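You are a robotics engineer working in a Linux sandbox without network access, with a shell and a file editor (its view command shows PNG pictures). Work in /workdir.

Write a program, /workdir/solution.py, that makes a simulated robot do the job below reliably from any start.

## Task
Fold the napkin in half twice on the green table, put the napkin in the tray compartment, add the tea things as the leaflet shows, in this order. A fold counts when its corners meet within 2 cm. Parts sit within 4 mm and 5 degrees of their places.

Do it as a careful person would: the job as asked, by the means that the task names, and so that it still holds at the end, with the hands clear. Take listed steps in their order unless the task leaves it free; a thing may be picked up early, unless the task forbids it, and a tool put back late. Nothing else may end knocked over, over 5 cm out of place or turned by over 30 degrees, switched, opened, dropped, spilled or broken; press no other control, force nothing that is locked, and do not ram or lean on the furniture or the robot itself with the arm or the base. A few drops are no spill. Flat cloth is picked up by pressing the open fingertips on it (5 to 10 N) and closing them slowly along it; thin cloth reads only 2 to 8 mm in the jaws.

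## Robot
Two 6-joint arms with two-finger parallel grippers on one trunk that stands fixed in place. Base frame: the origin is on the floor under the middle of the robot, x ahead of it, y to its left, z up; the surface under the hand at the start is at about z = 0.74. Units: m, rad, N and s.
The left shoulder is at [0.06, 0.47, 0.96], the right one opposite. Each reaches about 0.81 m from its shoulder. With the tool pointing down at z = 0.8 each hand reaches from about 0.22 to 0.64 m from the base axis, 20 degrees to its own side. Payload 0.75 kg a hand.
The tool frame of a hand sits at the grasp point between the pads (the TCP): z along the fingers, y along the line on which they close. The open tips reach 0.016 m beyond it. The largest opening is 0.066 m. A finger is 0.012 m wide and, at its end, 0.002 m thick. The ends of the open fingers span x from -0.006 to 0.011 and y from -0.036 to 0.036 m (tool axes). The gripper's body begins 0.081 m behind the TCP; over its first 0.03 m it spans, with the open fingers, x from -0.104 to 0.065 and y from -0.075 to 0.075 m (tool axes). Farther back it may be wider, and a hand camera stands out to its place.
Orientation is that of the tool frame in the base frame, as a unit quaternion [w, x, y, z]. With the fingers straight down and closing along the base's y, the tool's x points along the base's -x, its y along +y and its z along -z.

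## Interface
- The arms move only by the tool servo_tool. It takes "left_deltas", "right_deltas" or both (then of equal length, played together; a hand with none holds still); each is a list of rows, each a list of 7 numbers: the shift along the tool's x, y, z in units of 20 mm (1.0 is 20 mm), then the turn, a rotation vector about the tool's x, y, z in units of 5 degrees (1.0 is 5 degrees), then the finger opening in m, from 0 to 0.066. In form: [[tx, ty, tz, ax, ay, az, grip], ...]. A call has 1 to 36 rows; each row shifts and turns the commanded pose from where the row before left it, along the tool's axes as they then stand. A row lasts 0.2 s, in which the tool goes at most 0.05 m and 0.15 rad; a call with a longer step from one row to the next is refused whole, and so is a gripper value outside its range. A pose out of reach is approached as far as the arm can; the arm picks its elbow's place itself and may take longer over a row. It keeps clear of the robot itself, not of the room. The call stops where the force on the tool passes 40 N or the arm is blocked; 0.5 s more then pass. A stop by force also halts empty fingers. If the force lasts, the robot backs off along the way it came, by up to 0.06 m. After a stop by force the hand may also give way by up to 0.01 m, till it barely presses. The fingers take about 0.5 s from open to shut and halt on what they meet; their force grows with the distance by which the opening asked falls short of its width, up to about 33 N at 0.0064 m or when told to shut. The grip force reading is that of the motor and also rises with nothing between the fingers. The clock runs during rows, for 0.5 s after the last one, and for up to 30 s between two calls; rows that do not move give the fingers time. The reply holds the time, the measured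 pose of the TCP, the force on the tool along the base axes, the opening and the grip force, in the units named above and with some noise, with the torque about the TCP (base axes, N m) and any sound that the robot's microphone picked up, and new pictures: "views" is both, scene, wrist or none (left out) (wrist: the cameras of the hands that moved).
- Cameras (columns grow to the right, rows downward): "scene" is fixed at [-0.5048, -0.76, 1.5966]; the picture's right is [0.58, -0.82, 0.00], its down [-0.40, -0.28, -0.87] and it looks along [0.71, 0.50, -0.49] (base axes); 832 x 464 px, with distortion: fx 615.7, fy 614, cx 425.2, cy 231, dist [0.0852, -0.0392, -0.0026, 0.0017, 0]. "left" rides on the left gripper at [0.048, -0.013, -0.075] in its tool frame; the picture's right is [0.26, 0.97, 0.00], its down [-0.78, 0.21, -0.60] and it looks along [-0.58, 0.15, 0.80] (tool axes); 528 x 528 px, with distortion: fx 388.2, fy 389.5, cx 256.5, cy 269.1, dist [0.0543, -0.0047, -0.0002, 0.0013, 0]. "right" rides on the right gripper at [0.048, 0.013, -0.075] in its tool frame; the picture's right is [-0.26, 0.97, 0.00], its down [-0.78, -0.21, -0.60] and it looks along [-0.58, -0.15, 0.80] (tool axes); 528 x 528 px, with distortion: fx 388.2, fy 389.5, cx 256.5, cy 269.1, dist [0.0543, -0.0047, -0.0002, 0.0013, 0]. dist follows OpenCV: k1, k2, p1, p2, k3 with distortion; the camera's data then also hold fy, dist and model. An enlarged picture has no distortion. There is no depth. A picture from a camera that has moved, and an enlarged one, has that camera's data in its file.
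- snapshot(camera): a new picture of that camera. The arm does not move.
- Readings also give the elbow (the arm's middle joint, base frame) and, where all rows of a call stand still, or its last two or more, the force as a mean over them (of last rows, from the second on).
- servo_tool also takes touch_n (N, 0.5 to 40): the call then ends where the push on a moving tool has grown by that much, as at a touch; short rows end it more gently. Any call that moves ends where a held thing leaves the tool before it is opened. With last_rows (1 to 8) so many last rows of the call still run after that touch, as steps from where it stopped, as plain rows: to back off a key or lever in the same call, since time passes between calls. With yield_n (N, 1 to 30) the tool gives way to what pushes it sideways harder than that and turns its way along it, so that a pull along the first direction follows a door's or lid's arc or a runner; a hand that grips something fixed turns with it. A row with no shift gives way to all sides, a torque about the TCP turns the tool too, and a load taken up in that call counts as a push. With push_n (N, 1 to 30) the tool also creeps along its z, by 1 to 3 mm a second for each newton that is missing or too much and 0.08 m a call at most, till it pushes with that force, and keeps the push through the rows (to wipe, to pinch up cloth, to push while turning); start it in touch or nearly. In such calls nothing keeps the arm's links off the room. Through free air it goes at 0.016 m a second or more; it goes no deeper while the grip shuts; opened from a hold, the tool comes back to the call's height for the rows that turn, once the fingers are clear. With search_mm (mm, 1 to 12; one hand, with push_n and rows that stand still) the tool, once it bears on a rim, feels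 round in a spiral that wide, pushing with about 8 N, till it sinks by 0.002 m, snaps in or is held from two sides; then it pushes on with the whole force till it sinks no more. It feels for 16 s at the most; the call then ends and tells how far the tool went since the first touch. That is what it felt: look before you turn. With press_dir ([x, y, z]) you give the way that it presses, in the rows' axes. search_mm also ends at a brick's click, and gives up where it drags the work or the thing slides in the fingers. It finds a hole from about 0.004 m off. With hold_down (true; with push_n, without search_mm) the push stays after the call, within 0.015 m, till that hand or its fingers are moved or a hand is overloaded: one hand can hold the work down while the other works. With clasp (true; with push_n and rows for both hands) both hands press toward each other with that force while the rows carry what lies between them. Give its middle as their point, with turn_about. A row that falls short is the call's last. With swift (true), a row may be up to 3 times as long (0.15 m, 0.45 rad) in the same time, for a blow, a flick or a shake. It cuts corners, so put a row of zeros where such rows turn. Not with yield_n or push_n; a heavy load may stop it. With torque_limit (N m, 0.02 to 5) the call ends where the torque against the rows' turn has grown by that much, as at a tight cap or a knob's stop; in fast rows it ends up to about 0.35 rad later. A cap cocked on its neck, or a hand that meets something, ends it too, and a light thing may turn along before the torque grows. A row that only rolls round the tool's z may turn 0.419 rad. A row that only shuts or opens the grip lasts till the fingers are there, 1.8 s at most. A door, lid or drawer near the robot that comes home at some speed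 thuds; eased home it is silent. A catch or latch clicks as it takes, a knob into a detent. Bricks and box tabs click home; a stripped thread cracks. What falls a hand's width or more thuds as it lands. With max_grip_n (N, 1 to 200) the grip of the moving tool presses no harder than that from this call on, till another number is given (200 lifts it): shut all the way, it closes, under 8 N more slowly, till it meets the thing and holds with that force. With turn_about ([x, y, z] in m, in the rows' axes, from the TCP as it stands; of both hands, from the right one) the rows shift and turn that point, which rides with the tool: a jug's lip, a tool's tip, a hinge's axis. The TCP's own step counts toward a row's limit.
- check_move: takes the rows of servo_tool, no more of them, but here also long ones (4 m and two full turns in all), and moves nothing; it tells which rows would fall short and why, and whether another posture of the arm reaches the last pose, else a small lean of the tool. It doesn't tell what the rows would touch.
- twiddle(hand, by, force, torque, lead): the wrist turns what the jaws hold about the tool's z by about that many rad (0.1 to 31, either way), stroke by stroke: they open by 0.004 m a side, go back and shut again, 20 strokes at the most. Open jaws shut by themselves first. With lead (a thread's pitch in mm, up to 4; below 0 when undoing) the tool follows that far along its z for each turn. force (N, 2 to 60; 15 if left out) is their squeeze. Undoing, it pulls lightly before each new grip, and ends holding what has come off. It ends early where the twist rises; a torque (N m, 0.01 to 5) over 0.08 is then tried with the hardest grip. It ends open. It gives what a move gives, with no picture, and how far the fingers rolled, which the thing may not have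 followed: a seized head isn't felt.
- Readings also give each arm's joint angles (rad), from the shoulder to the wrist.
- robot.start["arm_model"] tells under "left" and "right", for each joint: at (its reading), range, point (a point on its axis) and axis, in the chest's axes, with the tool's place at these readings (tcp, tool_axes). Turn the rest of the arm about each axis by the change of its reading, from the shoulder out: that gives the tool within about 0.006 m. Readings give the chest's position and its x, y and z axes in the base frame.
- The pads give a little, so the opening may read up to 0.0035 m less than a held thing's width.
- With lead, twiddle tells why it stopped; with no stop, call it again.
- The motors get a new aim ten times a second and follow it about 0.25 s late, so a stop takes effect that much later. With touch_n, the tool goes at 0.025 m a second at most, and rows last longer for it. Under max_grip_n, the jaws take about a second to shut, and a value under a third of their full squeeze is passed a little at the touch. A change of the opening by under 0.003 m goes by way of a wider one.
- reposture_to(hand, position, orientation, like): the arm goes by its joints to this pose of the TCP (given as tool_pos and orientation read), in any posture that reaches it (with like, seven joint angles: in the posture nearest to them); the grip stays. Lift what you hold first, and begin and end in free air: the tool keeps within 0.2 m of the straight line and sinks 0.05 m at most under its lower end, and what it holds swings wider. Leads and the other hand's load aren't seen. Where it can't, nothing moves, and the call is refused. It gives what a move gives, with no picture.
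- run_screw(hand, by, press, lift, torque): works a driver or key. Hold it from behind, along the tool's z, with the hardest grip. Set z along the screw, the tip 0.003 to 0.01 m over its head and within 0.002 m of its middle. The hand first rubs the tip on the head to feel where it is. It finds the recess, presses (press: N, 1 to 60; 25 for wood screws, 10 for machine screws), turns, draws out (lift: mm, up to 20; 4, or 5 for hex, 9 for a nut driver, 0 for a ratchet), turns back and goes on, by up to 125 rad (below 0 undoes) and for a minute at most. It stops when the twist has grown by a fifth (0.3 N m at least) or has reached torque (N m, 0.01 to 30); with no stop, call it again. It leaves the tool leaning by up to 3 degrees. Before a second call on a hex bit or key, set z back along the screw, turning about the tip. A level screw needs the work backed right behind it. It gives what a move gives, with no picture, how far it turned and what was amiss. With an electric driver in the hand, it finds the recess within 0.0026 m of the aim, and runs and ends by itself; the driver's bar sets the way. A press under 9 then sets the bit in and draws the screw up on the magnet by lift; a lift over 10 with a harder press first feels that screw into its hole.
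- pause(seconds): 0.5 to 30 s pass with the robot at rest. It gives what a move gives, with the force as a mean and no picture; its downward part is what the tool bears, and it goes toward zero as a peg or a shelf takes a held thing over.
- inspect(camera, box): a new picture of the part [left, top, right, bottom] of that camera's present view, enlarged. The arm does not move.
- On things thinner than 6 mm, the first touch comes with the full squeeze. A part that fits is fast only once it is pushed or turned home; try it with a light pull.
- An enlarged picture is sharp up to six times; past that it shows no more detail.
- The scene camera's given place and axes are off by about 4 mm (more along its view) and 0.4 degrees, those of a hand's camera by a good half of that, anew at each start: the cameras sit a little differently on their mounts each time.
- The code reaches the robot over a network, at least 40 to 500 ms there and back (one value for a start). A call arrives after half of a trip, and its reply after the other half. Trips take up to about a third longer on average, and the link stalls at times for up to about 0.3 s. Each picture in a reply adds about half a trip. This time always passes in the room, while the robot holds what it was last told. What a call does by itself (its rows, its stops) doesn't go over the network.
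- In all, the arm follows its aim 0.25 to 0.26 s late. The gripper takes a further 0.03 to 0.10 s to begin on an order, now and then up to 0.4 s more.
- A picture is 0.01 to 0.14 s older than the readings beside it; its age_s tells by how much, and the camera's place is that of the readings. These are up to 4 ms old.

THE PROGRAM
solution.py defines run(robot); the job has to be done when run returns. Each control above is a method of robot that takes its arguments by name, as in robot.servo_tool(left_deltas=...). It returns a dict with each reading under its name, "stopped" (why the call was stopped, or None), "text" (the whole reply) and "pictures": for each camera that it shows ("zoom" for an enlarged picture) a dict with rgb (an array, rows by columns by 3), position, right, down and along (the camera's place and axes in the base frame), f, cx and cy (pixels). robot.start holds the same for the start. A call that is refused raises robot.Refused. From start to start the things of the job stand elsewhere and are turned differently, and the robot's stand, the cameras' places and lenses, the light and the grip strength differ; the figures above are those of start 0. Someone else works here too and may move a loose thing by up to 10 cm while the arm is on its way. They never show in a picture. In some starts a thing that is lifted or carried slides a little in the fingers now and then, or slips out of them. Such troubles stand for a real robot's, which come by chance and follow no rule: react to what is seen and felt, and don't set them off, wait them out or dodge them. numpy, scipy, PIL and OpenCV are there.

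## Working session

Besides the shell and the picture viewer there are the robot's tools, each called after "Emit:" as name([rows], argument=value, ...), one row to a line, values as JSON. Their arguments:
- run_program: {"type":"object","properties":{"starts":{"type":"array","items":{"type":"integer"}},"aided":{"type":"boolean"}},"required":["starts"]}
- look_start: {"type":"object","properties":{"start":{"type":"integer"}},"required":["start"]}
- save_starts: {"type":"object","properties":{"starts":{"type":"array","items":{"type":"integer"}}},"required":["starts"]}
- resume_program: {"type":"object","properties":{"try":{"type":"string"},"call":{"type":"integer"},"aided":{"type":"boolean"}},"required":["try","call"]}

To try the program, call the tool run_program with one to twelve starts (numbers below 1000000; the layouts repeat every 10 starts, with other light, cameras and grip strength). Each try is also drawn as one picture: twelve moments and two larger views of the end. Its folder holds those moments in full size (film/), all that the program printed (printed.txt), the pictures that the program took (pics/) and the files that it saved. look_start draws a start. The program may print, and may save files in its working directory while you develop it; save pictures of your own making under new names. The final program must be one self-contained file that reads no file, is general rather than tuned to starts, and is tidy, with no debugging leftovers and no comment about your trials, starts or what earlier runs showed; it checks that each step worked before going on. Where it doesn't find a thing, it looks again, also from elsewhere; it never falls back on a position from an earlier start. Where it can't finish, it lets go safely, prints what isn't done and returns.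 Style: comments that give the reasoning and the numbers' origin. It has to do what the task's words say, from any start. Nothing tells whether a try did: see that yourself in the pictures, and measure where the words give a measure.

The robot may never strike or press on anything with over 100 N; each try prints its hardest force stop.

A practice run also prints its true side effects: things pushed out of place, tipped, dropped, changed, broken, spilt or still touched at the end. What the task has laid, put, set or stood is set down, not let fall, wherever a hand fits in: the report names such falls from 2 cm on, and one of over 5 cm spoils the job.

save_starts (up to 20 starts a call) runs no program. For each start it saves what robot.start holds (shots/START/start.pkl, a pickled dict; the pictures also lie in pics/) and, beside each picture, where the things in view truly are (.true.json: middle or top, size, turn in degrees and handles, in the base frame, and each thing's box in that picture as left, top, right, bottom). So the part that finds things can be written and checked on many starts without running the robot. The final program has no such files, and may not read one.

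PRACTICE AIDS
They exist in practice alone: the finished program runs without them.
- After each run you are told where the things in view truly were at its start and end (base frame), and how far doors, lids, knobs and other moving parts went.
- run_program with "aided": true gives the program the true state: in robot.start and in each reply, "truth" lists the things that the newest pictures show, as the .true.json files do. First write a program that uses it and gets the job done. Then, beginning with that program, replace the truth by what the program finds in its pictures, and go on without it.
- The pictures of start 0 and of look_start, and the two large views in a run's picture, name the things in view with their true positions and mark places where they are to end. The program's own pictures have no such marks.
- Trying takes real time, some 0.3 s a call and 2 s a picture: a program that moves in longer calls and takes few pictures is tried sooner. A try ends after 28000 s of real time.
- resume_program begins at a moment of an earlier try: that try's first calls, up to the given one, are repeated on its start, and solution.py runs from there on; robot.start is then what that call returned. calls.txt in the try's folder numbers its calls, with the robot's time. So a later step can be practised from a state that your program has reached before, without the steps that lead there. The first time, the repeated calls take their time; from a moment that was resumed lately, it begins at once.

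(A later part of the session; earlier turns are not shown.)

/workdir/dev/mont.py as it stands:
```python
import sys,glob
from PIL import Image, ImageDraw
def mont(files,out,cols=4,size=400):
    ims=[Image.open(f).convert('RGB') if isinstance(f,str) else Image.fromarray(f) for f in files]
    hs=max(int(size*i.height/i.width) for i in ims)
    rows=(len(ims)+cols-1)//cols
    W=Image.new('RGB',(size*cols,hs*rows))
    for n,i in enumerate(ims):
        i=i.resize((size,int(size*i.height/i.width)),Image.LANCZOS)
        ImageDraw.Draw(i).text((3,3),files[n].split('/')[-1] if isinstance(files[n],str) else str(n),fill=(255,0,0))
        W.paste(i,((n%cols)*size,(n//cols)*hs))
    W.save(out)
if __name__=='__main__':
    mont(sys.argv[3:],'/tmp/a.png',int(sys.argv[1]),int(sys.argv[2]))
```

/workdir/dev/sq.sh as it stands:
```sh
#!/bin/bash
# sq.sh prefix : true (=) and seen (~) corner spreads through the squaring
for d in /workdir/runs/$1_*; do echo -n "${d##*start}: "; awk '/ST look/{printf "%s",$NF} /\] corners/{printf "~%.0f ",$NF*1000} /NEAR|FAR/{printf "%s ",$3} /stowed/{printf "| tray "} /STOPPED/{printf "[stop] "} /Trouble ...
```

Emit:
run_program(starts=[100,101,102,103,104,105,106,107,108,109,118,129], aided=true)

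```text
start 100: the program ran to its end; ended at 294 s after 138 calls; force stops 0; side effects: none; picture: runs/105_start100/film.png
truly, at the start (base frame, m): napkin middle [0.474, 0.04, 0.74], its own corners [[0.306, 0.191, 0.74], [0.323, -0.128, 0.74], [0.642, -0.111, 0.74], [0.625, 0.208, 0.74]], 100% lying open; green table top [0.614, 0.0, 0.74], turned -90.0 degrees; tray compartment top [0.418, -0.315, 0.746], turned -90.0 degrees; pink tea beaker middle [0.647, 0.395, 0.785], turned -105.0 degrees; steel tea strainer middle [0.472, 0.388, 0.773], turned -102.0 degrees; panda lid middle [0.336, 0.434, 0.759], turned -76.0 degrees; green tea caddy middle [0.578, 0.282, 0.771], turned -62.0 degrees; yellow sugar pot middle [0.427, 0.282, 0.766], turned -114.0 degrees; yellow sugar lid middle [0.343, 0.269, 0.755], turned -60.0 degrees; pink sticker tin middle [0.384, 1.035, 0.748], turned -6.0 degrees; bamboo tea tray middle [0.466, -0.315, 0.752], turned -90.0 degrees; yellow crayon pack middle [0.524, 1.03, 0.748], turned 5.0 degrees
truly, at the end (base frame, m): napkin middle [0.411, -0.317, 0.75], its own corners [[0.478, -0.25, 0.746], [0.479, -0.251, 0.747], [0.475, -0.244, 0.746], [0.473, -0.251, 0.747]], 18% lying open; green table top [0.614, 0.0, 0.74], turned -90.0 degrees; tray compartment top [0.418, -0.315, 0.746], turned -90.0 degrees; pink tea beaker middle [0.647, 0.395, 0.785], turned -105.0 degrees; steel tea strainer middle [0.472, 0.388, 0.773], turned -102.0 degrees; panda lid middle [0.336, 0.434, 0.759], turned -76.0 degrees; green tea caddy middle [0.578, 0.282, 0.771], turned -62.0 degrees; yellow sugar pot middle [0.427, 0.282, 0.766], turned -114.0 degrees; yellow sugar lid middle [0.343, 0.269, 0.755], turned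 -60.0 degrees; bamboo tea tray middle [0.466, -0.315, 0.752], turned -90.0 degrees

start 101: the program ran to its end; ended at 236 s after 99 calls; force stops 0; side effects: none; picture: runs/105_start101/film.png
truly, at the start (base frame, m): napkin middle [0.474, 0.04, 0.74], its own corners [[0.306, 0.191, 0.74], [0.323, -0.128, 0.74], [0.642, -0.112, 0.74], [0.625, 0.208, 0.74]], 100% lying open; green table top [0.614, 0.0, 0.74], turned -90.0 degrees; tray compartment top [0.418, -0.315, 0.746], turned -90.0 degrees; pink tea beaker middle [0.69, 0.318, 0.785], turned -56.0 degrees; steel tea strainer middle [0.537, 0.449, 0.773], turned -92.0 degrees; panda lid middle [0.315, 0.407, 0.759], turned -72.0 degrees; green tea caddy middle [0.692, 0.175, 0.771], turned -94.0 degrees; yellow sugar pot middle [0.556, 0.322, 0.766], turned -77.0 degrees; yellow sugar lid middle [0.475, 0.317, 0.755], turned -106.0 degrees; bamboo tea tray middle [0.466, -0.315, 0.752], turned -90.0 degrees
truly, at the end (base frame, m): napkin middle [0.416, -0.317, 0.751], its own corners [[0.479, -0.233, 0.747], [0.478, -0.24, 0.747], [0.47, -0.241, 0.746], [0.477, -0.238, 0.747]], 19% lying open; green table top [0.614, 0.0, 0.74], turned -90.0 degrees; tray compartment top [0.418, -0.315, 0.746], turned -90.0 degrees; steel tea strainer middle [0.537, 0.449, 0.773], turned -92.0 degrees; panda lid middle [0.315, 0.407, 0.759], turned -72.0 degrees; green tea caddy middle [0.692, 0.175, 0.771], turned -94.0 degrees; yellow sugar pot middle [0.556, 0.322, 0.766], turned -77.0 degrees; yellow sugar lid middle [0.475, 0.317, 0.755], turned -106.0 degrees; bamboo tea tray middle [0.466, -0.315, 0.752], turned -90.0 degrees

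start 102: the program ran to its end; ended at 230 s after 131 calls; force stops 0; side effects: none; picture: runs/105_start102/film.png
truly, at the start (base frame, m): napkin middle [0.474, 0.04, 0.74], its own corners [[0.306, 0.191, 0.74], [0.323, -0.128, 0.74], [0.642, -0.112, 0.74], [0.625, 0.208, 0.74]], 100% lying open; green table top [0.614, 0.0, 0.74], turned -90.0 degrees; tray compartment top [0.418, -0.315, 0.746], turned -90.0 degrees; pink tea beaker middle [0.648, 0.398, 0.785], turned -102.0 degrees; steel tea strainer middle [0.432, 0.388, 0.773], turned -56.0 degrees; panda lid middle [0.322, 0.419, 0.759], turned -69.0 degrees; green tea caddy middle [0.679, 0.177, 0.771], turned -85.0 degrees; yellow sugar pot middle [0.558, 0.32, 0.766], turned -127.0 degrees; yellow sugar lid middle [0.328, 0.297, 0.755], turned -123.0 degrees; bamboo tea tray middle [0.466, -0.315, 0.752], turned -90.0 degrees
truly, at the end (base frame, m): napkin middle [0.407, -0.313, 0.75], its own corners [[0.458, -0.228, 0.748], [0.456, -0.228, 0.749], [0.46, -0.231, 0.746], [0.453, -0.237, 0.75]], 18% lying open; green table top [0.614, 0.0, 0.74], turned -90.0 degrees; tray compartment top [0.418, -0.315, 0.746], turned -90.0 degrees; pink tea beaker middle [0.648, 0.398, 0.785], turned -102.0 degrees; steel tea strainer middle [0.432, 0.388, 0.773], turned -56.0 degrees; panda lid middle [0.322, 0.419, 0.759], turned -69.0 degrees; green tea caddy middle [0.679, 0.177, 0.771], turned -85.0 degrees; yellow sugar pot middle [0.558, 0.32, 0.766], turned -127.0 degrees; yellow sugar lid middle [0.328, 0.297, 0.755], turned -123.0 degrees; bamboo tea tray middle [0.466, -0.315, 0.752], turned -90.0 degrees

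start 103: the program ran to its end; ended at 198 s after 101 calls; force stops 0; side effects: none; picture: runs/105_start103/film.png
truly, at the start (base frame, m): napkin middle [0.474, 0.04, 0.74], its own corners [[0.306, 0.191, 0.74], [0.323, -0.128, 0.74], [0.642, -0.112, 0.74], [0.625, 0.208, 0.74]], 100% lying open; green table top [0.614, 0.0, 0.74], turned -90.0 degrees; tray compartment top [0.418, -0.315, 0.746], turned -90.0 degrees; pink tea beaker middle [0.556, 0.407, 0.785], turned -96.0 degrees; steel tea strainer middle [0.455, 0.405, 0.773], turned -81.0 degrees; panda lid middle [0.361, 0.439, 0.759], turned -78.0 degrees; green tea caddy middle [0.702, 0.286, 0.771], turned -100.0 degrees; yellow sugar pot middle [0.455, 0.327, 0.766], turned -74.0 degrees; yellow sugar lid middle [0.329, 0.306, 0.755], turned -61.0 degrees
truly, at the end (base frame, m): napkin middle [0.41, -0.312, 0.75], its own corners [[0.477, -0.231, 0.747], [0.471, -0.228, 0.747], [0.475, -0.229, 0.746], [0.475, -0.234, 0.748]], 21% lying open; green table top [0.614, 0.0, 0.74], turned -90.0 degrees; tray compartment top [0.418, -0.315, 0.746], turned -90.0 degrees; pink tea beaker middle [0.556, 0.407, 0.785], turned -96.0 degrees; steel tea strainer middle [0.455, 0.405, 0.773], turned -81.0 degrees; panda lid middle [0.361, 0.439, 0.759], turned -78.0 degrees; green tea caddy middle [0.702, 0.286, 0.771], turned -100.0 degrees; yellow sugar pot middle [0.455, 0.327, 0.766], turned -74.0 degrees; yellow sugar lid middle [0.329, 0.306, 0.755], turned -61.0 degrees; bamboo tea tray middle [0.466, -0.315, 0.752], turned -90.0 degrees

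start 104: the program ran to its end; ended at 287 s after 148 calls; force stops 0; side effects: none; picture: runs/105_start104/film.png
truly, at the start (base frame, m): napkin middle [0.474, 0.04, 0.74], its own corners [[0.306, 0.191, 0.74], [0.323, -0.128, 0.74], [0.642, -0.111, 0.74], [0.625, 0.208, 0.74]], 100% lying open; green table top [0.614, 0.0, 0.74], turned -90.0 degrees; tray compartment top [0.418, -0.315, 0.746], turned -90.0 degrees; pink tea beaker middle [0.71, 0.293, 0.785], turned -128.0 degrees; steel tea strainer middle [0.466, 0.376, 0.773], turned -95.0 degrees; panda lid middle [0.333, 0.383, 0.759], turned -76.0 degrees; green tea caddy middle [0.618, 0.297, 0.771], turned -114.0 degrees; yellow sugar pot middle [0.497, 0.294, 0.766], turned -117.0 degrees; yellow sugar lid middle [0.408, 0.267, 0.755], turned -85.0 degrees; bamboo tea tray middle [0.466, -0.315, 0.752], turned -90.0 degrees
truly, at the end (base frame, m): napkin middle [0.414, -0.319, 0.751], its own corners [[0.473, -0.248, 0.747], [0.469, -0.247, 0.746], [0.473, -0.25, 0.746], [0.468, -0.251, 0.749]], 18% lying open; green table top [0.614, 0.0, 0.74], turned -90.0 degrees; tray compartment top [0.418, -0.315, 0.746], turned -90.0 degrees; pink tea beaker middle [0.71, 0.293, 0.785], turned -128.0 degrees; panda lid middle [0.333, 0.383, 0.759], turned -76.0 degrees; green tea caddy middle [0.618, 0.297, 0.771], turned -114.0 degrees; yellow sugar lid middle [0.408, 0.267, 0.755], turned -85.0 degrees; bamboo tea tray middle [0.466, -0.315, 0.752], turned -90.0 degrees

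start 105: the program ran to its end; ended at 263 s after 134 calls; force stops 0; side effects: none; picture: runs/105_start105/film.png
truly, at the start (base frame, m): napkin middle [0.474, 0.04, 0.74], its own corners [[0.306, 0.191, 0.74], [0.323, -0.128, 0.74], [0.642, -0.111, 0.74], [0.625, 0.208, 0.74]], 100% lying open; green table top [0.614, 0.0, 0.74], turned -90.0 degrees; tray compartment top [0.418, -0.315, 0.746], turned -90.0 degrees; pink tea beaker middle [0.688, 0.424, 0.785], turned -65.0 degrees; steel tea strainer middle [0.447, 0.383, 0.773], turned -95.0 degrees; panda lid middle [0.341, 0.453, 0.759], turned -100.0 degrees; green tea caddy middle [0.634, 0.325, 0.771], turned -69.0 degrees; yellow sugar pot middle [0.551, 0.292, 0.766], turned -106.0 degrees; yellow sugar lid middle [0.313, 0.313, 0.755], turned -55.0 degrees; pink sticker tin middle [0.384, 1.035, 0.748], turned -6.0 degrees; bamboo tea tray middle [0.466, -0.315, 0.752], turned -90.0 degrees; yellow crayon pack middle [0.524, 1.03, 0.748], turned 5.0 degrees
truly, at the end (base frame, m): napkin middle [0.408, -0.318, 0.75], its own corners [[0.474, -0.238, 0.747], [0.472, -0.247, 0.747], [0.463, -0.237, 0.746], [0.471, -0.242, 0.748]], 18% lying open; green table top [0.614, 0.0, 0.74], turned -90.0 degrees; tray compartment top [0.418, -0.315, 0.746], turned -90.0 degrees; pink tea beaker middle [0.688, 0.424, 0.785], turned -65.0 degrees; steel tea strainer middle [0.447, 0.383, 0.773], turned -95.0 degrees; panda lid middle [0.341, 0.453, 0.759], turned -100.0 degrees; green tea caddy middle [0.634, 0.325, 0.771], turned -69.0 degrees; yellow sugar pot middle [0.551, 0.292, 0.766], turned -106.0 degrees; yellow sugar lid middle [0.313, 0.313, 0.755], turned -55.0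 degrees; bamboo tea tray middle [0.466, -0.315, 0.752], turned -90.0 degrees
The ends of the first fold may lie apart: the napkin's corners are not seen to meet.

start 106: the program ran to its end; ended at 184 s after 102 calls; force stops 0; side effects: none; picture: runs/105_start106/film.png
truly, at the start (base frame, m): napkin middle [0.474, 0.04, 0.74], its own corners [[0.306, 0.191, 0.74], [0.323, -0.128, 0.74], [0.642, -0.112, 0.74], [0.625, 0.208, 0.74]], 100% lying open; green table top [0.614, 0.0, 0.74], turned -90.0 degrees; tray compartment top [0.418, -0.315, 0.746], turned -90.0 degrees; pink tea beaker middle [0.613, 0.382, 0.785], turned -85.0 degrees; steel tea strainer middle [0.499, 0.394, 0.773], turned -53.0 degrees; panda lid middle [0.314, 0.399, 0.759], turned -66.0 degrees; green tea caddy middle [0.637, 0.272, 0.771], turned -109.0 degrees; yellow sugar pot middle [0.549, 0.305, 0.766], turned -92.0 degrees; yellow sugar lid middle [0.319, 0.262, 0.755], turned -98.0 degrees; bamboo tea tray middle [0.466, -0.315, 0.752], turned -90.0 degrees
truly, at the end (base frame, m): napkin middle [0.419, -0.317, 0.749], its own corners [[0.483, -0.232, 0.747], [0.475, -0.231, 0.747], [0.481, -0.234, 0.746], [0.479, -0.24, 0.748]], 21% lying open; green table top [0.614, 0.0, 0.74], turned -90.0 degrees; tray compartment top [0.418, -0.315, 0.746], turned -90.0 degrees; pink tea beaker middle [0.613, 0.382, 0.785], turned -85.0 degrees; steel tea strainer middle [0.499, 0.394, 0.773], turned -53.0 degrees; panda lid middle [0.314, 0.399, 0.759], turned -66.0 degrees; green tea caddy middle [0.637, 0.272, 0.771], turned -109.0 degrees; yellow sugar pot middle [0.549, 0.305, 0.766], turned -92.0 degrees; yellow sugar lid middle [0.319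, 0.262, 0.755], turned -98.0 degrees; bamboo tea tray middle [0.466, -0.315, 0.752], turned -90.0 degrees

start 107: the program ran to its end; ended at 303 s after 145 calls; force stops 0; side effects: none; picture: runs/105_start107/film.png
truly, at the start (base frame, m): napkin middle [0.474, 0.04, 0.74], its own corners [[0.306, 0.191, 0.74], [0.323, -0.128, 0.74], [0.642, -0.111, 0.74], [0.625, 0.208, 0.74]], 100% lying open; green table top [0.614, 0.0, 0.74], turned -90.0 degrees; tray compartment top [0.418, -0.315, 0.746], turned -90.0 degrees; pink tea beaker middle [0.653, 0.32, 0.785], turned -66.0 degrees; steel tea strainer middle [0.476, 0.462, 0.773], turned -65.0 degrees; panda lid middle [0.352, 0.458, 0.759], turned -77.0 degrees; green tea caddy middle [0.695, 0.219, 0.771], turned -115.0 degrees; yellow sugar pot middle [0.52, 0.311, 0.766], turned -124.0 degrees; yellow sugar lid middle [0.407, 0.279, 0.755], turned -113.0 degrees; pink sticker tin middle [0.384, 1.035, 0.748], turned -6.0 degrees; bamboo tea tray middle [0.466, -0.315, 0.752], turned -90.0 degrees
truly, at the end (base frame, m): napkin middle [0.414, -0.314, 0.752], its own corners [[0.467, -0.246, 0.76], [0.466, -0.243, 0.747], [0.467, -0.244, 0.746], [0.47, -0.251, 0.747]], 17% lying open; green table top [0.614, 0.0, 0.74], turned -90.0 degrees; tray compartment top [0.418, -0.315, 0.746], turned -90.0 degrees; pink tea beaker middle [0.653, 0.32, 0.785], turned -66.0 degrees; steel tea strainer middle [0.476, 0.462, 0.773], turned -65.0 degrees; panda lid middle [0.352, 0.458, 0.759], turned -77.0 degrees; green tea caddy middle [0.695, 0.219, 0.771], turned -115.0 degrees; yellow sugar pot middle [0.52, 0.311, 0.766], turned -124.0 degrees; yellow sugar lid middle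 [0.407, 0.279, 0.755], turned -113.0 degrees; bamboo tea tray middle [0.466, -0.315, 0.752], turned -90.0 degrees

start 108: the program ran to its end; ended at 198 s after 100 calls; force stops 0; side effects: none; picture: runs/105_start108/film.png
truly, at the start (base frame, m): napkin middle [0.524, 0.04, 0.74], its own corners [[0.356, 0.191, 0.74], [0.373, -0.128, 0.74], [0.692, -0.111, 0.74], [0.675, 0.208, 0.74]], 100% lying open; green table top [0.664, 0.0, 0.74], turned -90.0 degrees; tray compartment top [0.468, -0.315, 0.746], turned -90.0 degrees; pink tea beaker middle [0.713, 0.335, 0.785], turned -111.0 degrees; steel tea strainer middle [0.618, 0.33, 0.773], turned -75.0 degrees; panda lid middle [0.39, 0.447, 0.759], turned -68.0 degrees; green tea caddy middle [0.643, 0.245, 0.771], turned -85.0 degrees; yellow sugar pot middle [0.53, 0.33, 0.766], turned -115.0 degrees; yellow sugar lid middle [0.438, 0.332, 0.755], turned -86.0 degrees
truly, at the end (base frame, m): napkin middle [0.462, -0.316, 0.749], its own corners [[0.524, -0.227, 0.747], [0.525, -0.23, 0.746], [0.517, -0.229, 0.746], [0.523, -0.237, 0.748]], 21% lying open; green table top [0.664, 0.0, 0.74], turned -90.0 degrees; tray compartment top [0.468, -0.315, 0.746], turned -90.0 degrees; pink tea beaker middle [0.713, 0.335, 0.785], turned -111.0 degrees; steel tea strainer middle [0.618, 0.33, 0.773], turned -75.0 degrees; panda lid middle [0.39, 0.447, 0.759], turned -68.0 degrees; green tea caddy middle [0.643, 0.245, 0.771], turned -85.0 degrees; yellow sugar pot middle [0.53, 0.33, 0.766], turned -115.0 degrees; yellow sugar lid middle [0.438, 0.332, 0.755], turned -86.0 degrees; bamboo tea tray middle [0.516, -0.315, 0.752], turned -90.0 degrees

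start 109: the program ran to its end; ended at 248 s after 121 calls; force stops 0; side effects: none; picture: runs/105_start109/film.png
truly, at the start (base frame, m): napkin middle [0.474, 0.04, 0.74], its own corners [[0.306, 0.191, 0.74], [0.323, -0.128, 0.74], [0.642, -0.111, 0.74], [0.625, 0.208, 0.74]], 100% lying open; green table top [0.614, 0.0, 0.74], turned -90.0 degrees; tray compartment top [0.418, -0.315, 0.746], turned -90.0 degrees; pink tea beaker middle [0.563, 0.424, 0.785], turned -96.0 degrees; steel tea strainer middle [0.457, 0.449, 0.773], turned -102.0 degrees; panda lid middle [0.45, 0.297, 0.759], turned -70.0 degrees; green tea caddy middle [0.674, 0.174, 0.771], turned -107.0 degrees; yellow sugar pot middle [0.568, 0.339, 0.766], turned -99.0 degrees; yellow sugar lid middle [0.317, 0.316, 0.755], turned -110.0 degrees; bamboo tea tray middle [0.466, -0.315, 0.752], turned -90.0 degrees
truly, at the end (base frame, m): napkin middle [0.411, -0.315, 0.749], its own corners [[0.482, -0.24, 0.747], [0.484, -0.243, 0.747], [0.477, -0.238, 0.746], [0.482, -0.245, 0.748]], 19% lying open; green table top [0.614, 0.0, 0.74], turned -90.0 degrees; tray compartment top [0.418, -0.315, 0.746], turned -90.0 degrees; pink tea beaker middle [0.563, 0.424, 0.785], turned -96.0 degrees; steel tea strainer middle [0.457, 0.449, 0.773], turned -102.0 degrees; panda lid middle [0.45, 0.297, 0.759], turned -70.0 degrees; green tea caddy middle [0.674, 0.174, 0.771], turned -107.0 degrees; yellow sugar pot middle [0.568, 0.339, 0.766], turned -99.0 degrees; yellow sugar lid middle [0.317, 0.316, 0.755], turned -110.0 degrees; bamboo tea tray middle [0.466, -0.315, 0.752], turned -90.0 degrees

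start 118: the program ran to its end; ended at 254 s after 118 calls; force stops 0; side effects: none; picture: runs/105_start118/film.png
truly, at the start (base frame, m): napkin middle [0.524, 0.04, 0.74], its own corners [[0.356, 0.191, 0.74], [0.373, -0.128, 0.74], [0.692, -0.111, 0.74], [0.675, 0.208, 0.74]], 100% lying open; green table top [0.664, 0.0, 0.74], turned -90.0 degrees; tray compartment top [0.468, -0.315, 0.746], turned -90.0 degrees; pink tea beaker middle [0.713, 0.335, 0.785], turned -111.0 degrees; steel tea strainer middle [0.618, 0.33, 0.773], turned -75.0 degrees; panda lid middle [0.39, 0.447, 0.759], turned -68.0 degrees; green tea caddy middle [0.643, 0.245, 0.771], turned -85.0 degrees; yellow sugar pot middle [0.53, 0.33, 0.766], turned -115.0 degrees; yellow sugar lid middle [0.438, 0.332, 0.755], turned -86.0 degrees; bamboo tea tray middle [0.516, -0.315, 0.752], turned -90.0 degrees
truly, at the end (base frame, m): napkin middle [0.463, -0.319, 0.75], its own corners [[0.524, -0.239, 0.746], [0.521, -0.238, 0.746], [0.518, -0.237, 0.746], [0.522, -0.242, 0.747]], 20% lying open; green table top [0.664, 0.0, 0.74], turned -90.0 degrees; tray compartment top [0.468, -0.315, 0.746], turned -90.0 degrees; pink tea beaker middle [0.713, 0.335, 0.785], turned -111.0 degrees; steel tea strainer middle [0.618, 0.33, 0.773], turned -75.0 degrees; panda lid middle [0.39, 0.447, 0.759], turned -68.0 degrees; green tea caddy middle [0.643, 0.245, 0.771], turned -85.0 degrees; yellow sugar pot middle [0.53, 0.33, 0.766], turned -115.0 degrees; yellow sugar lid middle [0.438, 0.332, 0.755], turned -86.0 degrees; bamboo tea tray middle [0.516, -0.315, 0.752], turned -90.0 degrees

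start 129: the program ran to its end; ended at 214 s after 121 calls; force stops 0; side effects: none; picture: runs/105_start129/film.png
truly, at the start (base frame, m): napkin middle [0.474, 0.04, 0.74], its own corners [[0.306, 0.191, 0.74], [0.323, -0.128, 0.74], [0.642, -0.112, 0.74], [0.625, 0.208, 0.74]], 100% lying open; green table top [0.614, 0.0, 0.74], turned -90.0 degrees; tray compartment top [0.418, -0.315, 0.746], turned -90.0 degrees; pink tea beaker middle [0.564, 0.424, 0.785], turned -96.0 degrees; steel tea strainer middle [0.458, 0.449, 0.773], turned -102.0 degrees; panda lid middle [0.45, 0.297, 0.759], turned -70.0 degrees; green tea caddy middle [0.674, 0.174, 0.771], turned -107.0 degrees; yellow sugar pot middle [0.569, 0.339, 0.766], turned -99.0 degrees; yellow sugar lid middle [0.317, 0.316, 0.755], turned -110.0 degrees; bamboo tea tray middle [0.466, -0.315, 0.752], turned -90.0 degrees
truly, at the end (base frame, m): napkin middle [0.416, -0.312, 0.749], its own corners [[0.487, -0.234, 0.747], [0.479, -0.23, 0.747], [0.477, -0.234, 0.746], [0.479, -0.24, 0.748]], 19% lying open; green table top [0.614, 0.0, 0.74], turned -90.0 degrees; tray compartment top [0.418, -0.315, 0.746], turned -90.0 degrees; pink tea beaker middle [0.564, 0.424, 0.785], turned -96.0 degrees; steel tea strainer middle [0.458, 0.449, 0.773], turned -102.0 degrees; panda lid middle [0.45, 0.297, 0.759], turned -70.0 degrees; green tea caddy middle [0.674, 0.174, 0.771], turned -107.0 degrees; yellow sugar pot middle [0.569, 0.339, 0.766], turned -99.0 degrees; yellow sugar lid middle [0.317, 0.316, 0.755], turned -110.0 degrees; bamboo tea tray middle [0.466, -0.315, 0.752], turned -90.0 degrees
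```

```bash
cd /workdir; dev/sq.sh 105; for d in runs/105_*; do echo -n "${d##*start}: "; grep -E 'FORCED|\] pinch' $d/log.txt | sed 's/\[[0-9]* [0-9]*s\] //; s/pinch //; s/0\.00//g; s/, [0-9.]*)/)/g' | tr '\n' ' '; echo; done; python3 dev/mont.py 6 260 $(for d in runs/105_*; do ls $d/s*tray.png 2>/dev/null | tail -1 | grep . || ls $d/s*cloth.png | tail -1; done)
```

```text
100: =16~18 =4~5 | tray NEAR =8~8 FAR =8~9 
101: =14~2 | tray NEAR =12~1 FAR =12~1 
102: =16~17 =9~8 | tray NEAR =10~1 FAR =10~1 
103: =10~11 [stop] | tray NEAR =7~6 FAR =7~0 
104: =32~34 =9~10 | tray NEAR =12~2 FAR =12~16 =6~8 
105: =9~2 | tray NEAR =13~26 =13~23 FAR =13~13 
106: =9~1 [stop] | tray NEAR =9~7 FAR =9~1 
107: =30~32 =17~14 | tray NEAR =17~1 FAR =17~18 =14~14 
108: =11~10 | tray NEAR =10~2 FAR =10~1 
109: =9~11 | tray NEAR =8~7 FAR =8~0 
118: =22~24 =7~7 | tray NEAR =6~8 FAR =6~9 
129: =10~11 [stop] | tray NEAR =10~1 FAR =10~11 
100: [(14), (18)] FORCED 2 [(22), (25)] [(22), (25)] [(22)] 
101: [(17), (17)] [(2), (2)] [(24)] 
102: FORCED 1 [(16), (16)] [(16), (16)] [(21), (23)] [(21)] 
103: [(15), (18)] [(22), (22)] [(24)] 
104: [(16), (16)] FORCED 2 [(22), (24)] [(22), (24)] [(24)] 
105: [(16), (0.0)] [(17), (18)] [(2), (31)] [(22)] 
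106: [(16), (16)] [(21), (21)] [(24)] 
107: FORCED 1 [(14), (18)] [(18), (18)] [(22), (22)] [(22)] 
108: [(16), (16)] [(22), (22)] [(23)] 
109: [(16), (16)] FORCED 2 [(21), (21)] [(23), (23)] [(23)] 
118: [(15), (19)] [(22), (22)] [(22)] 
129: FORCED 1 [(15), (15)] [(19), (19)] [(22), (22)] [(22)] 
```

View /tmp/a.png

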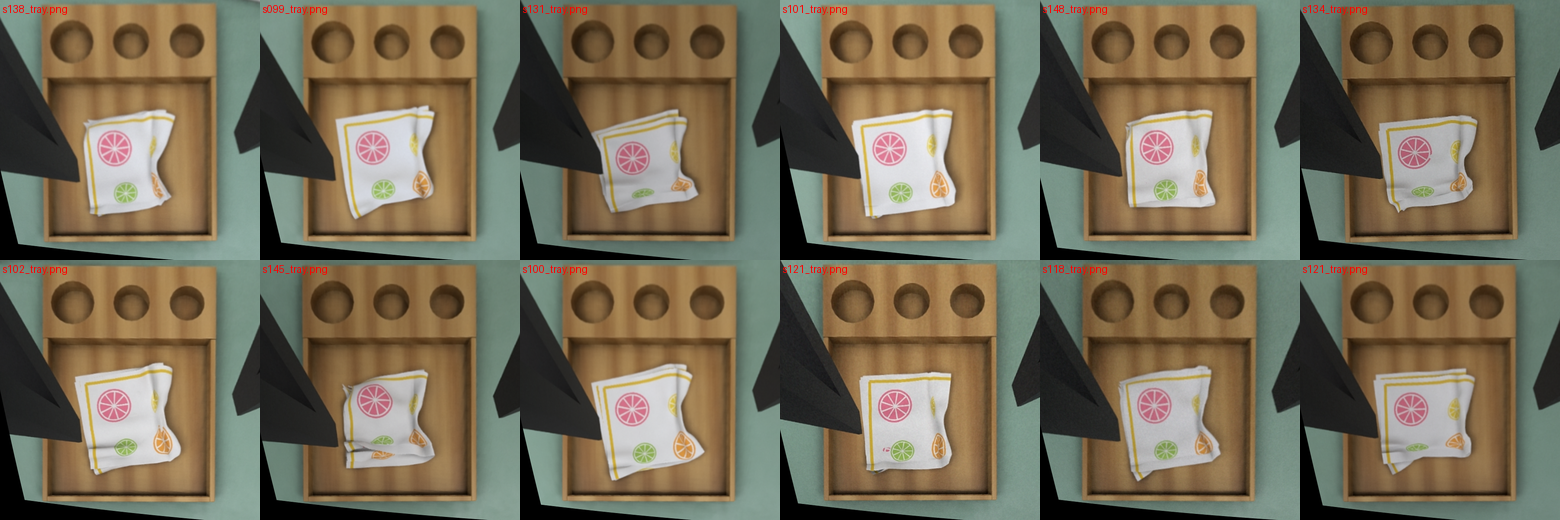

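```bash
cd /workdir; cp -r dev/src dev/src_105; grep -n 'pinch' runs/105_start105/log.txt | head -2; sed -n 30,42p runs/105_start105/calls.txt | tr '\n' ';'; python3 - <<'EOF'
import pickle,numpy as np
np.set_printoptions(precision=4,suppress=True,linewidth=200)
for r,a,b in (('100_start42',32,39),('105_start105',32,41),('105_start108',32,40)):
    f=open(f'/workdir/runs/{r}/calls.pkl','rb'); print(r)
    for i in range(b):
        n,kw,x=pickle.load(f)
        if i>=a and 'right_tool_pos' in x: print(i,x['clock'],[round(q[6],4) for q in kw.get('right_deltas',[])],'R',x['right_tool_pos'],x['right_force'],x['right_grip_width'],x['right_grip_force'],'L',x['left_tool_pos'],x['left_grip_width'],x['left_grip_force'])
EOF
cat > solution.py <<'EOF'
import cv2
def run(robot):
    for h in ('right','left'):
        cv2.imwrite('s_%s.png'%h, robot.inspect(camera=h,box=[130,100,400,370])['pictures']['zoom']['rgb'][...,::-1])
EOF
```

```text
6:[38 71s] pinch [(0.0016, 33.2), (0.0, 4.3)]
12:[57 99s] pinch [(0.0017, 33.4), (0.0018, 32.9)]
30 53.7 s servo_tool;31 55.5 s servo_tool;32 56.6 s servo_tool;33 57.9 s servo_tool;34 59.1 s servo_tool;35 60.8 s servo_tool;36 63.4 s servo_tool;37 69.4 s servo_tool;38 71.2 s servo_tool;39 72.6 s servo_tool;40 74.2 s servo_tool;41 75.6 s servo_tool;42 77.9 s servo_tool;100_start42
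32 47.9 [] R [0.4804, -0.0672, 0.7638] [2.6, 1.7, 3.3] 0.045 0.1 L [0.4738, 0.1539, 0.7669] 0.045 0.0
33 48.9 [] R [0.4802, -0.0672, 0.7637] [1.8, 1.4, 3.7] 0.045 0.1 L [0.47, 0.1544, 0.7643] 0.045 0.1
34 50.0 [0.045, 0.045] R [0.4796, -0.0676, 0.7559] [-12.0, -11.5, 7.2] 0.045 0.1 L [0.4716, 0.1537, 0.7613] 0.045 0.0
35 51.4 [0.045, 0.045, 0.045, 0.045] R [0.4808, -0.0666, 0.7555] [-6.0, -5.4, 12.8] 0.045 0.2 L [0.4722, 0.1531, 0.7597] 0.045 0.1
36 53.6 [0.0354, 0.0257, 0.0161, 0.0065] R [0.4807, -0.0664, 0.7555] [8.9, 6.4, 15.9] 0.0054 0.0 L [0.4724, 0.1531, 0.7596] 0.0057 1.8
37 59.4 [0.0, 0.0] R [0.4808, -0.0663, 0.7555] [6.9, 5.2, 14.5] 0.0 9.7 L [0.4726, 0.153, 0.7596] 0.0015 33.4
38 61.0 [0.0, 0.0, 0.0, 0.0, 0.0] R [0.4808, -0.0662, 0.7558] [-7.5, -6.2, 7.5] 0.0 9.9 L [0.4727, 0.1531, 0.7599] 0.0015 33.2
105_start105
32 56.6 [] R [0.4854, -0.0781, 0.7689] [2.4, 1.1, 4.2] 0.0451 0.0 L [0.4693, 0.149, 0.7663] 0.0452 0.1
33 57.9 [] R [0.4847, -0.0786, 0.7672] [4.1, 2.4, 2.8] 0.0451 0.0 L [0.4677, 0.1484, 0.7659] 0.0452 0.0
34 59.1 [0.045, 0.045] R [0.4842, -0.0783, 0.7622] [-3.5, -3.9, 6.8] 0.0451 0.1 L [0.4692, 0.1463, 0.7608] 0.0452 0.2
35 60.8 [0.045, 0.045, 0.045, 0.045] R [0.4845, -0.0781, 0.762] [-3.6, -3.8, 14.2] 0.045 0.1 L [0.4693, 0.1459, 0.7596] 0.045 0.2
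36 63.4 [0.0354, 0.0257, 0.0161, 0.0065] R [0.4836, -0.0766, 0.7622] [-10.9, -9.0, 13.8] 0.0062 0.1 L [0.4688, 0.1445, 0.7594] 0.0065 1.4
37 69.4 [0.0, 0.0] R [0.4836, -0.0766, 0.7622] [-1.0, 0.1, 15.4] 0.0 6.8 L [0.469, 0.1444, 0.7594] 0.0016 33.3
38 71.2 [0.0, 0.0, 0.0, 0.0, 0.0] R [0.4837, -0.0762, 0.7624] [-1.5, -1.3, 6.6] 0.0 4.3 L [0.4703, 0.1438, 0.7599] 0.0016 33.2
39 72.6 [0.008, 0.008] R [0.4837, -0.0761, 0.7622] [3.6, 2.5, 7.5] 0.0078 0.1 L [0.4698, 0.1441, 0.7599] 0.0073 0.2
40 74.2 [0.0135, 0.019, 0.0245, 0.03] R [0.4804, -0.0768, 0.7876] [5.4, 3.9, -6.2] 0.0302 0.0 L [0.469, 0.1438, 0.7889] 0.0298 0.0
105_start108
32 51.1 [0.045, 0.045] R [0.5357, -0.0714, 0.7679] [6.2, 4.3, 3.9] 0.045 0.0 L [0.5211, 0.1515, 0.764] 0.045 0.0
33 52.4 [0.045, 0.045] R [0.5324, -0.0716, 0.7656] [-23.0, -16.8, 2.7] 0.045 0.1 L [0.5217, 0.153, 0.7666] 0.045 0.1
34 53.4 [0.045, 0.045] R [0.5357, -0.0695, 0.7622] [-6.7, -5.8, 4.1] 0.045 0.1 L [0.5209, 0.1529, 0.7585] 0.045 0.2
35 54.9 [0.045, 0.045, 0.045, 0.045] R [0.5352, -0.0703, 0.7601] [-7.8, -6.3, 12.6] 0.0448 0.1 L [0.5208, 0.153, 0.7578] 0.0448 0.1
36 57.5 [0.0354, 0.0257, 0.0161, 0.0065] R [0.5345, -0.0699, 0.7599] [7.8, 6.1, 13.9] 0.0065 1.8 L [0.5194, 0.1526, 0.7576] 0.0068 2.1
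37 59.0 [0.0, 0.0] R [0.5347, -0.0699, 0.7599] [7.0, 4.9, 13.4] 0.0016 29.8 L [0.5193, 0.1525, 0.7576] 0.0016 29.0
38 60.6 [0.0, 0.0, 0.0, 0.0, 0.0] R [0.5353, -0.0689, 0.7604] [11.8, 8.2, 5.4] 0.0016 30.6 L [0.5192, 0.1523, 0.7578] 0.0016 30.2
39 64.6 [0.0, 0.0, 0.0, 0.0, 0.0, 0.0, 0.0, 0.0, 0.0, 0.0, 0.0, 0.0, 0.0, 0.0, 0.0, 0.0] R [0.6065, -0.0962, 0.9067] [25.3, 17.5, 0.2] 0.0016 29.8 L [0.5928, 0.1272, 0.9072] 0.0016 30.2
```

Emit:
resume_program(try="100_start42", call=36)

```text
start 42: the program ran to its end; ended at 54 s after 2 calls; force stops 0; side effects: tea napkin is still touched; picture: runs/106_start42/film.png
truly, at the start (base frame, m): napkin middle [0.474, 0.04, 0.74], its own corners [[0.306, 0.191, 0.74], [0.323, -0.128, 0.74], [0.642, -0.111, 0.74], [0.625, 0.208, 0.74]], 100% lying open; green table top [0.614, 0.0, 0.74], turned -90.0 degrees; tray compartment top [0.418, -0.315, 0.746], turned -90.0 degrees; pink tea beaker middle [0.648, 0.398, 0.785], turned -102.0 degrees; steel tea strainer middle [0.431, 0.388, 0.773], turned -56.0 degrees; panda lid middle [0.322, 0.419, 0.759], turned -69.0 degrees; green tea caddy middle [0.679, 0.177, 0.771], turned -85.0 degrees; yellow sugar pot middle [0.558, 0.32, 0.766], turned -127.0 degrees; yellow sugar lid middle [0.328, 0.297, 0.755], turned -123.0 degrees; pink sticker tin middle [0.384, 1.035, 0.748], turned -6.0 degrees
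truly, at the end (base frame, m): napkin middle [0.476, 0.041, 0.741], its own corners [[0.326, 0.188, 0.74], [0.357, -0.13, 0.74], [0.621, -0.111, 0.74], [0.604, 0.209, 0.74]], 88% lying open; green table top [0.614, 0.0, 0.74], turned -90.0 degrees; tray compartment top [0.418, -0.315, 0.746], turned -90.0 degrees; pink tea beaker middle [0.648, 0.398, 0.785], turned -102.0 degrees; steel tea strainer middle [0.431, 0.388, 0.773], turned -56.0 degrees; panda lid middle [0.322, 0.419, 0.759], turned -69.0 degrees; green tea caddy middle [0.679, 0.177, 0.771], turned -85.0 degrees; yellow sugar pot middle [0.558, 0.32, 0.766], turned -127.0 degrees; yellow sugar lid middle [0.328, 0.297, 0.755], turned -123.0 degrees; bamboo tea tray middle [0.466, -0.315, 0.752], turned -90.0 degrees
```

```bash
cd /workdir; python3 dev/mont.py 2 500 runs/106_start42/s_*.png
```

```text
(no output)
```

View /tmp/a.png

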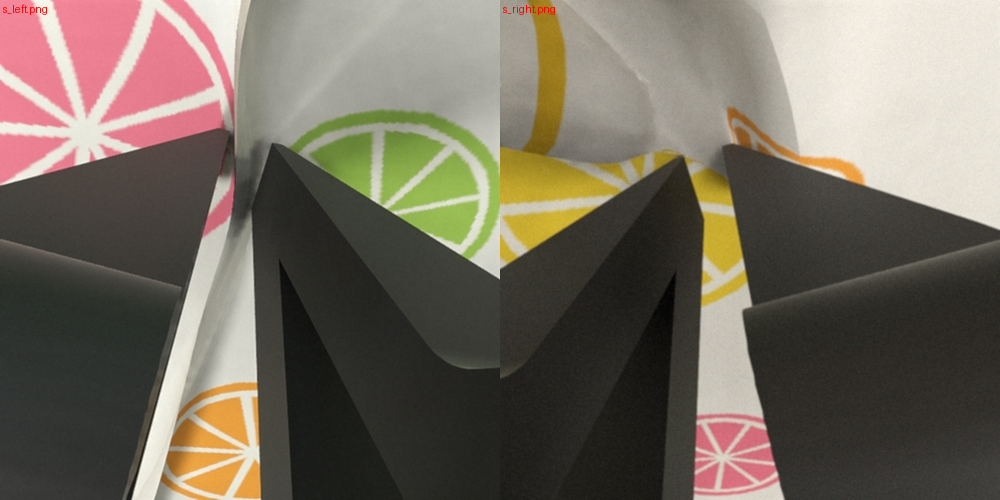

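```bash
cd /workdir/dev && cat final.py && python3 final.py; cd ..; python3 dev/undef.py solution.py u; python3 -m py_compile solution.py; awk 'length>120' solution.py | wc -l; grep -nE 'NOTE|PAR\b|WATCH|dbg|truth|open\(' solution.py; wc -l solution.py; cp solution.py dev/final_107.py; cat dev/off.py; cat dev/src/c_calib.py; sed -n 1,40p solution.py
```

```text
import glob,re
s=''.join(open(f).read() for f in sorted(glob.glob('/workdir/dev/src/*.py')))
s=''.join(l for l in s.splitlines(True) if not re.match(r'\s*(NOTE2?\(|WATCH2\(|view\.dbg)',l))
s=re.sub(r'\n{4,}','\n\n\n',s)
s=re.sub(r'\n+(# -{20,})',r'\n\n\n\1',s)
open('/workdir/solution.py','w').write(s)
print(len(s.splitlines()),max(map(len,s.splitlines())))
1868 119
unused {'run'}
0
1868 solution.py
"""offline helpers: load a run"""
import pickle, glob, sys, os, json
sys.path.insert(0,'/workdir/dev')
for _f in sorted(glob.glob('/workdir/dev/src/*.py')): exec(compile(open(_f).read(),_f,'exec'))
_lk=Rig.look
exec(open('/workdir/dev/dbg.py').read()); Rig.look=_lk
from mont import mont
def stream(p):
    out=[]
    with open(p,'rb') as f:
        while True:
            try: out.append(pickle.load(f))
            except Exception: return out
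def load_views(run, want=None):
    calls=stream(run+'/calls.pkl'); out=[]
    for d in stream(run+'/views.pkl'):
        if want and not want(d): continue
        v=View.__new__(View); v.__dict__.update(d)
        p=list(calls[d['n']][2]['pictures'].values())[0]
        v.rgb=cv2.imdecode(p['rgb'],1).astype(np.float32)/(1 if d['white'] is None else d['white']); v.clear=np.ones(v.rgb.shape[:2],np.float32)
        v.balance(1.0); rig=rig_of(v)
        for a in rig.arms.values(): a.elbow=np.array(calls[d['n']][2].get(a.name+'_elbow',getattr(a,'elbow',a.shoulder+UP*0.3)))
        rig.mask_robot(v); out.append(v)
    return out
def rig_of(v):
    rig=Rig.__new__(Rig); rig.arms={}; rig.table=v.table
    for h in SIDE:
        a=Arm.__new__(Arm); a.__dict__.update(v.arms[h]); setattr(rig,h,a); rig.arms[h]=a
    return rig
# ---------------------------------------------------------------- calibration
#
# The hands are read up to 6 degrees off, which is centimetres on the table. The fruit slices
# printed on the flat napkin are seen from several postures, and the arms' errors, the cameras'
# errors, the table's height and the slices' places are fitted together.

# Outline of a finger as its hand's camera sees it, measured from pictures: three lines in tool
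# axes, y counted from the jaw's face. They are the outer edge, the tip and the inner edge.
FINGER_EDGES = 1e-3 * np.array([[[12.1, 11.5, -4.5], [8.05, 2.9, 15.5]],
                                [[8.05, 0.0, 15.5], [-1.6, 0.0, 15.6]],
                                [[-1.6, 0.0, 15.6], [-10.6, 2.5, -9.4]]])

# Postures for the left hand (mirrored for the right): the TCP's x and y from the napkin's
# middle, its height, then heading, lean and roll. Every joint has to vary to be told apart.
CALIBRATION_POSES = [(-0.17, 0.13, 0.25, -45, 0, 0), (-0.06, 0.14, 0.20, -50, -18, 0),
                     (0.04, 0.19, 0.17, -115, 0, 0), (-0.06, 0.15, 0.14, -60, 24, 0),
                     (-0.18, 0.13, 0.14, -10, 0, -15), (-0.20, 0.25, 0.16, -62, 5, 12)]


def find_slices(view, middle, half):
    """Round coloured spots on a bright ground: rows of x, y, z, radius, two hue numbers
    and the ground's red, green and blue."""
    grid = Grid(middle, half, 0.001)
    image, seen = view.from_above(grid)
    image = cv2.GaussianBlur(image, (0, 0), 0.8)
    # Closing with a square wider than any slice (5 cm) leaves the cloth's own colour.
    ground = cv2.morphologyEx(image, cv2.MORPH_CLOSE, np.ones((61, 61), np.uint8))
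    tint = image / np.maximum(ground, 1)
    spots = ((tint.min(2) < 0.74) | ~seen).astype(np.uint8)
    spots = cv2.morphologyEx(spots, cv2.MORPH_CLOSE, grid.disc(0.005))  # across the white spokes
    found = []
    for contour in cv2.findContours(spots, cv2.RETR_LIST, cv2.CHAIN_APPROX_NONE)[0]:
        hull = cv2.convexHull(contour)
        m = cv2.moments(hull)
        radius = np.sqrt(m["m00"] / np.pi)
        if not 12 < radius < 32 or radius < 0.88 * cv2.minEnclosingCircle(hull)[1]:
            continue
        cell = np.array([m["m10"], m["m01"]]) / m["m00"]
        ring = np.array([along(a)[:2] for a in range(0, 360, 6)])
        rings = (cell + ring * np.array([0.5 * radius, 0.7 * radius, radius + 4])[:, None, None])
        colours = cv2.remap(image, rings.astype(np.float32), None, cv2.INTER_LINEAR)
        white = np.median(colours[2], 0)
        colour = colours[:2].mean((0, 1)) / np.maximum(white, 1)
        whole = np.percentile(colours[2].min(1), 3) > 0.7 * white.min()
        if whole and colour.max() > 0.7 and np.ptp(colour) > 0.15:
            found.append(np.r_[grid.point(cell), radius * grid.step, np.diff(colour), white])
    return np.reshape(found, (-1, 9))


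def finger_shift(arm, view):
    """How far the camera is off its mount, from the outline of the wide open fingers."""
    shares = np.linspace(0.15, 0.85, 8)[:, None]
    points, tangents = [], []
    for side in (1, -1):
        for a, b in (FINGER_EDGES + [0, OPEN / 2, 0]) * [1, side, 1]:
            points += list(a + shares * (b - a))
            tangents += [side * (b - a)] * len(shares)
    points, tangents = np.array(points), np.array(tangents)
    grey = np.sqrt(cv2.GaussianBlur(view.rgb.max(2), (0, 0), 0.8))
    place, axes = arm.mount(view, 0 * arm.errors)
    shift = np.zeros(3)
    for reach in (30, 12, 4):    # pixels; a millimetre is four of them
        pixels, normals = view.normals(points, tangents, (place + shift, axes))
        line = pixels[:, None] + normals[:, None] * np.arange(-reach, reach, 0.5)[:, None]
        rise = np.gradient(view.sample(line, grey if reach > 4 else grey ** 2), axis=1)
        edges = line[np.arange(len(line)), rise.argmax(1)]
        shift = best_fit(lambda s: ((view.project(points, (place + s, axes)) - edges) * normals).sum(1),
                         shift, 0.5)
    return shift


def match_slices(views, middle, within):
    """Give the slices of all views common numbers; returns their places and the sightings."""
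    known, sightings = [], []
    for view in views:
        numbers, slices = [], find_slices(view, middle, 0.3)
        for spot in slices:
            # Slices of one colour and size lie 15 cm apart, well beyond any error of the arms.
            like = [k for k, other in enumerate(known) if norm(other[:2] - spot[:2]) < within
                    and abs(other[3] - spot[3]) < 0.004 and norm(other[4:6] - spot[4:6]) < 0.17]
            if not like:
                like = [len(known)]
                known.append(spot)
            numbers.append(min(like, key=lambda k: norm(known[k][:2] - spot[:2])))
        sightings.append((view, np.array(numbers, int), slices))
    counts = np.bincount(np.concatenate([s[1] for s in sightings]), minlength=len(known))
    often = counts >= 3
    renumber = np.cumsum(often) - 1
    return (np.reshape(known, (-1, 9))[often, :2],
            [(view, renumber[n[often[n]]], view.project(s[often[n], :3]), s[often[n], 6:])
             for view, n, s in sightings if often[n].sum() >= 3])


def fit_errors(rig, views, middle, within, shifts):
    """Fit all errors to the views. Returns the slices' middle and the worst view's misfit (px)."""
    places, sightings = match_slices(views, at_height(middle, rig.table), within)
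    if any(sum(s[0].camera == name for s in sightings) < 4 for name in rig.arms):
        return middle, np.inf
    n = len(Arm.SPREAD)
    spread = np.r_[Arm.SPREAD, Arm.SPREAD, [0.005] * 3, [0.007] * 3, 0.02]
    prior = np.r_[np.zeros(2 * n + 6), 0.74]
    for k, name in enumerate(rig.arms):
        prior[k * n + 10:k * n + 13], spread[k * n + 10:k * n + 13] = shifts[name], 0.0005

    def misfits(x):
        points = np.c_[x[len(prior):].reshape(-1, 2), np.full(len(places), x[len(prior) - 1])]
        errors = {"left": x[:n], "right": x[n:2 * n], "scene": x[2 * n:2 * n + 6]}
        for view, numbers, pixels, _ in sightings:
            e = errors[view.camera]
            if view.camera == "scene":
                pose = view.read[0] + e[:3], turn(e[3:]) @ view.read[1]
            else:
                pose = rig.arms[view.camera].camera_pose(view, e)
            yield (view.project(points[numbers], pose) - pixels).ravel()

    x = np.r_[rig.left.errors, rig.right.errors, rig.scene_errors, rig.table, places.ravel()]
    x = best_fit(lambda x: np.concatenate(list(misfits(x))), x, 2.0, 5,
                 np.r_[prior, places.ravel()], np.r_[spread, np.ones(places.size)])
    rig.left.errors, rig.right.errors, rig.scene_errors = x[:n], x[n:2 * n], x[2 * n:2 * n + 6]
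    rig.table = x[len(prior) - 1]
    for view in views + [rig.scene]:
        rig.locate(view)
    rig.whites = {name: np.concatenate([s[3] for s in sightings if s[0].camera == name] + [np.zeros((0, 3))])
                  for name in ("left", "right", "scene")}
    worst = max(np.median(np.abs(m)) for m in misfits(x))
    return at_height(x[len(prior):].reshape(-1, 2).mean(0), rig.table), worst


def find_print(rig):
    """The rough middle of the flat napkin, from whichever camera shows enough of its print."""
    for heading in (-50, -20, -80):
        rig.move({arm: [(np.array([0.29, 0.2 * SIDE[name], rig.table + 0.29]),
                         attitude(heading * SIDE[name]))] for name, arm in rig.arms.items()},
                 speed=0.2, grip=OPEN, rest=1)
        for camera in ("right", "left", "scene"):
            slices = find_slices(rig.look(camera), [0.55, 0, rig.table], 0.5)
            if len(slices) >= 8:
                near = np.linalg.norm(slices[:, :3] - np.median(slices[:, :3], 0), axis=1) < 0.25
                return (slices[near, :3].min(0) + slices[near, :3].max(0)) / 2
    raise Trouble("no flat napkin was found")


def calibrate(rig):
    """Calibrate arms and cameras on the flat napkin; returns its middle."""
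    for _ in range(3):
        middle, views = find_print(rig), []
        for x, y, z, heading, lean, roll in CALIBRATION_POSES:
            goals = {}
            for name, arm in rig.arms.items():
                side = SIDE[name]
                axes = attitude(side * heading, lean) @ turn([np.radians(side * roll), 0, 0])
                position = middle + [x, side * y, z]
                for _ in range(20):
                    if arm.reaches(position, axes):
                        goals[arm] = [(position, axes)]
                        break
                    position = position - 0.015 * along(arm.outward(position))
            rig.move(goals, speed=0.2, rest=2)
            views += [rig.look(arm.name) for arm in goals]
        rig.park()
        views.append(rig.look("scene", middle))
        shifts = {name: np.median([finger_shift(arm, v) for v in views if v.camera == name], 0)
                  for name, arm in rig.arms.items()}
        # The second round finds the slices anew, in pictures that are now laid out truly.
        for within in (0.065, 0.012):
            middle, worst = fit_errors(rig, views, middle, within, shifts)
        # A view that fits worse than this means that the napkin was moved meanwhile.
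        if worst < 3.0:
            for name, whites in rig.whites.items():
                if len(whites):
                    rig.white[name] = np.median(whites / whites.mean(1)[:, None], 0).astype(np.float32)
            return middle
        for arm in rig.arms.values():
            arm.errors = 0 * arm.errors
        rig.scene_errors, rig.table = np.zeros(6), 0.74
    raise Trouble("the cameras could not be calibrated on the napkin")


"""Fold the napkin twice, put it in the tray's compartment and add the tea things.

1. The arms and cameras are calibrated on the print of the flat napkin.
2. Both hands fold it twice; corners that have fanned out are slid together.
3. The right hand draws it into the compartment.
4. Each tea thing is found by its colours and outline, and put in as the leaflet shows.

The robot looks before and after each step, so it notices what has been moved or has slipped
and does the step again. A pose is (position, 3 x 3 axes) in the base frame. Lengths are in m;
headings, leans and tilts are in degrees.
"""
import re
from collections import namedtuple
from functools import lru_cache
from itertools import combinations, product

import cv2
import numpy as np

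UP = np.array([0.0, 0.0, 1.0])
OPEN = 0.066                     # the largest opening of the jaws
TIP = np.array([0.003, 0.0, 0.016])  # midway between the fingers' ends, in tool axes
SIDE = {"left": 1.0, "right": -1.0}


class Trouble(Exception):
    """A step could not be done; the text says which and why."""


# ---------------------------------------------------------------- geometry

def norm(v):
    return float(np.linalg.norm(v))


def unit(v):
    return v / np.maximum(np.linalg.norm(v, axis=-1, keepdims=True), 1e-12)


def turn(vector):
```

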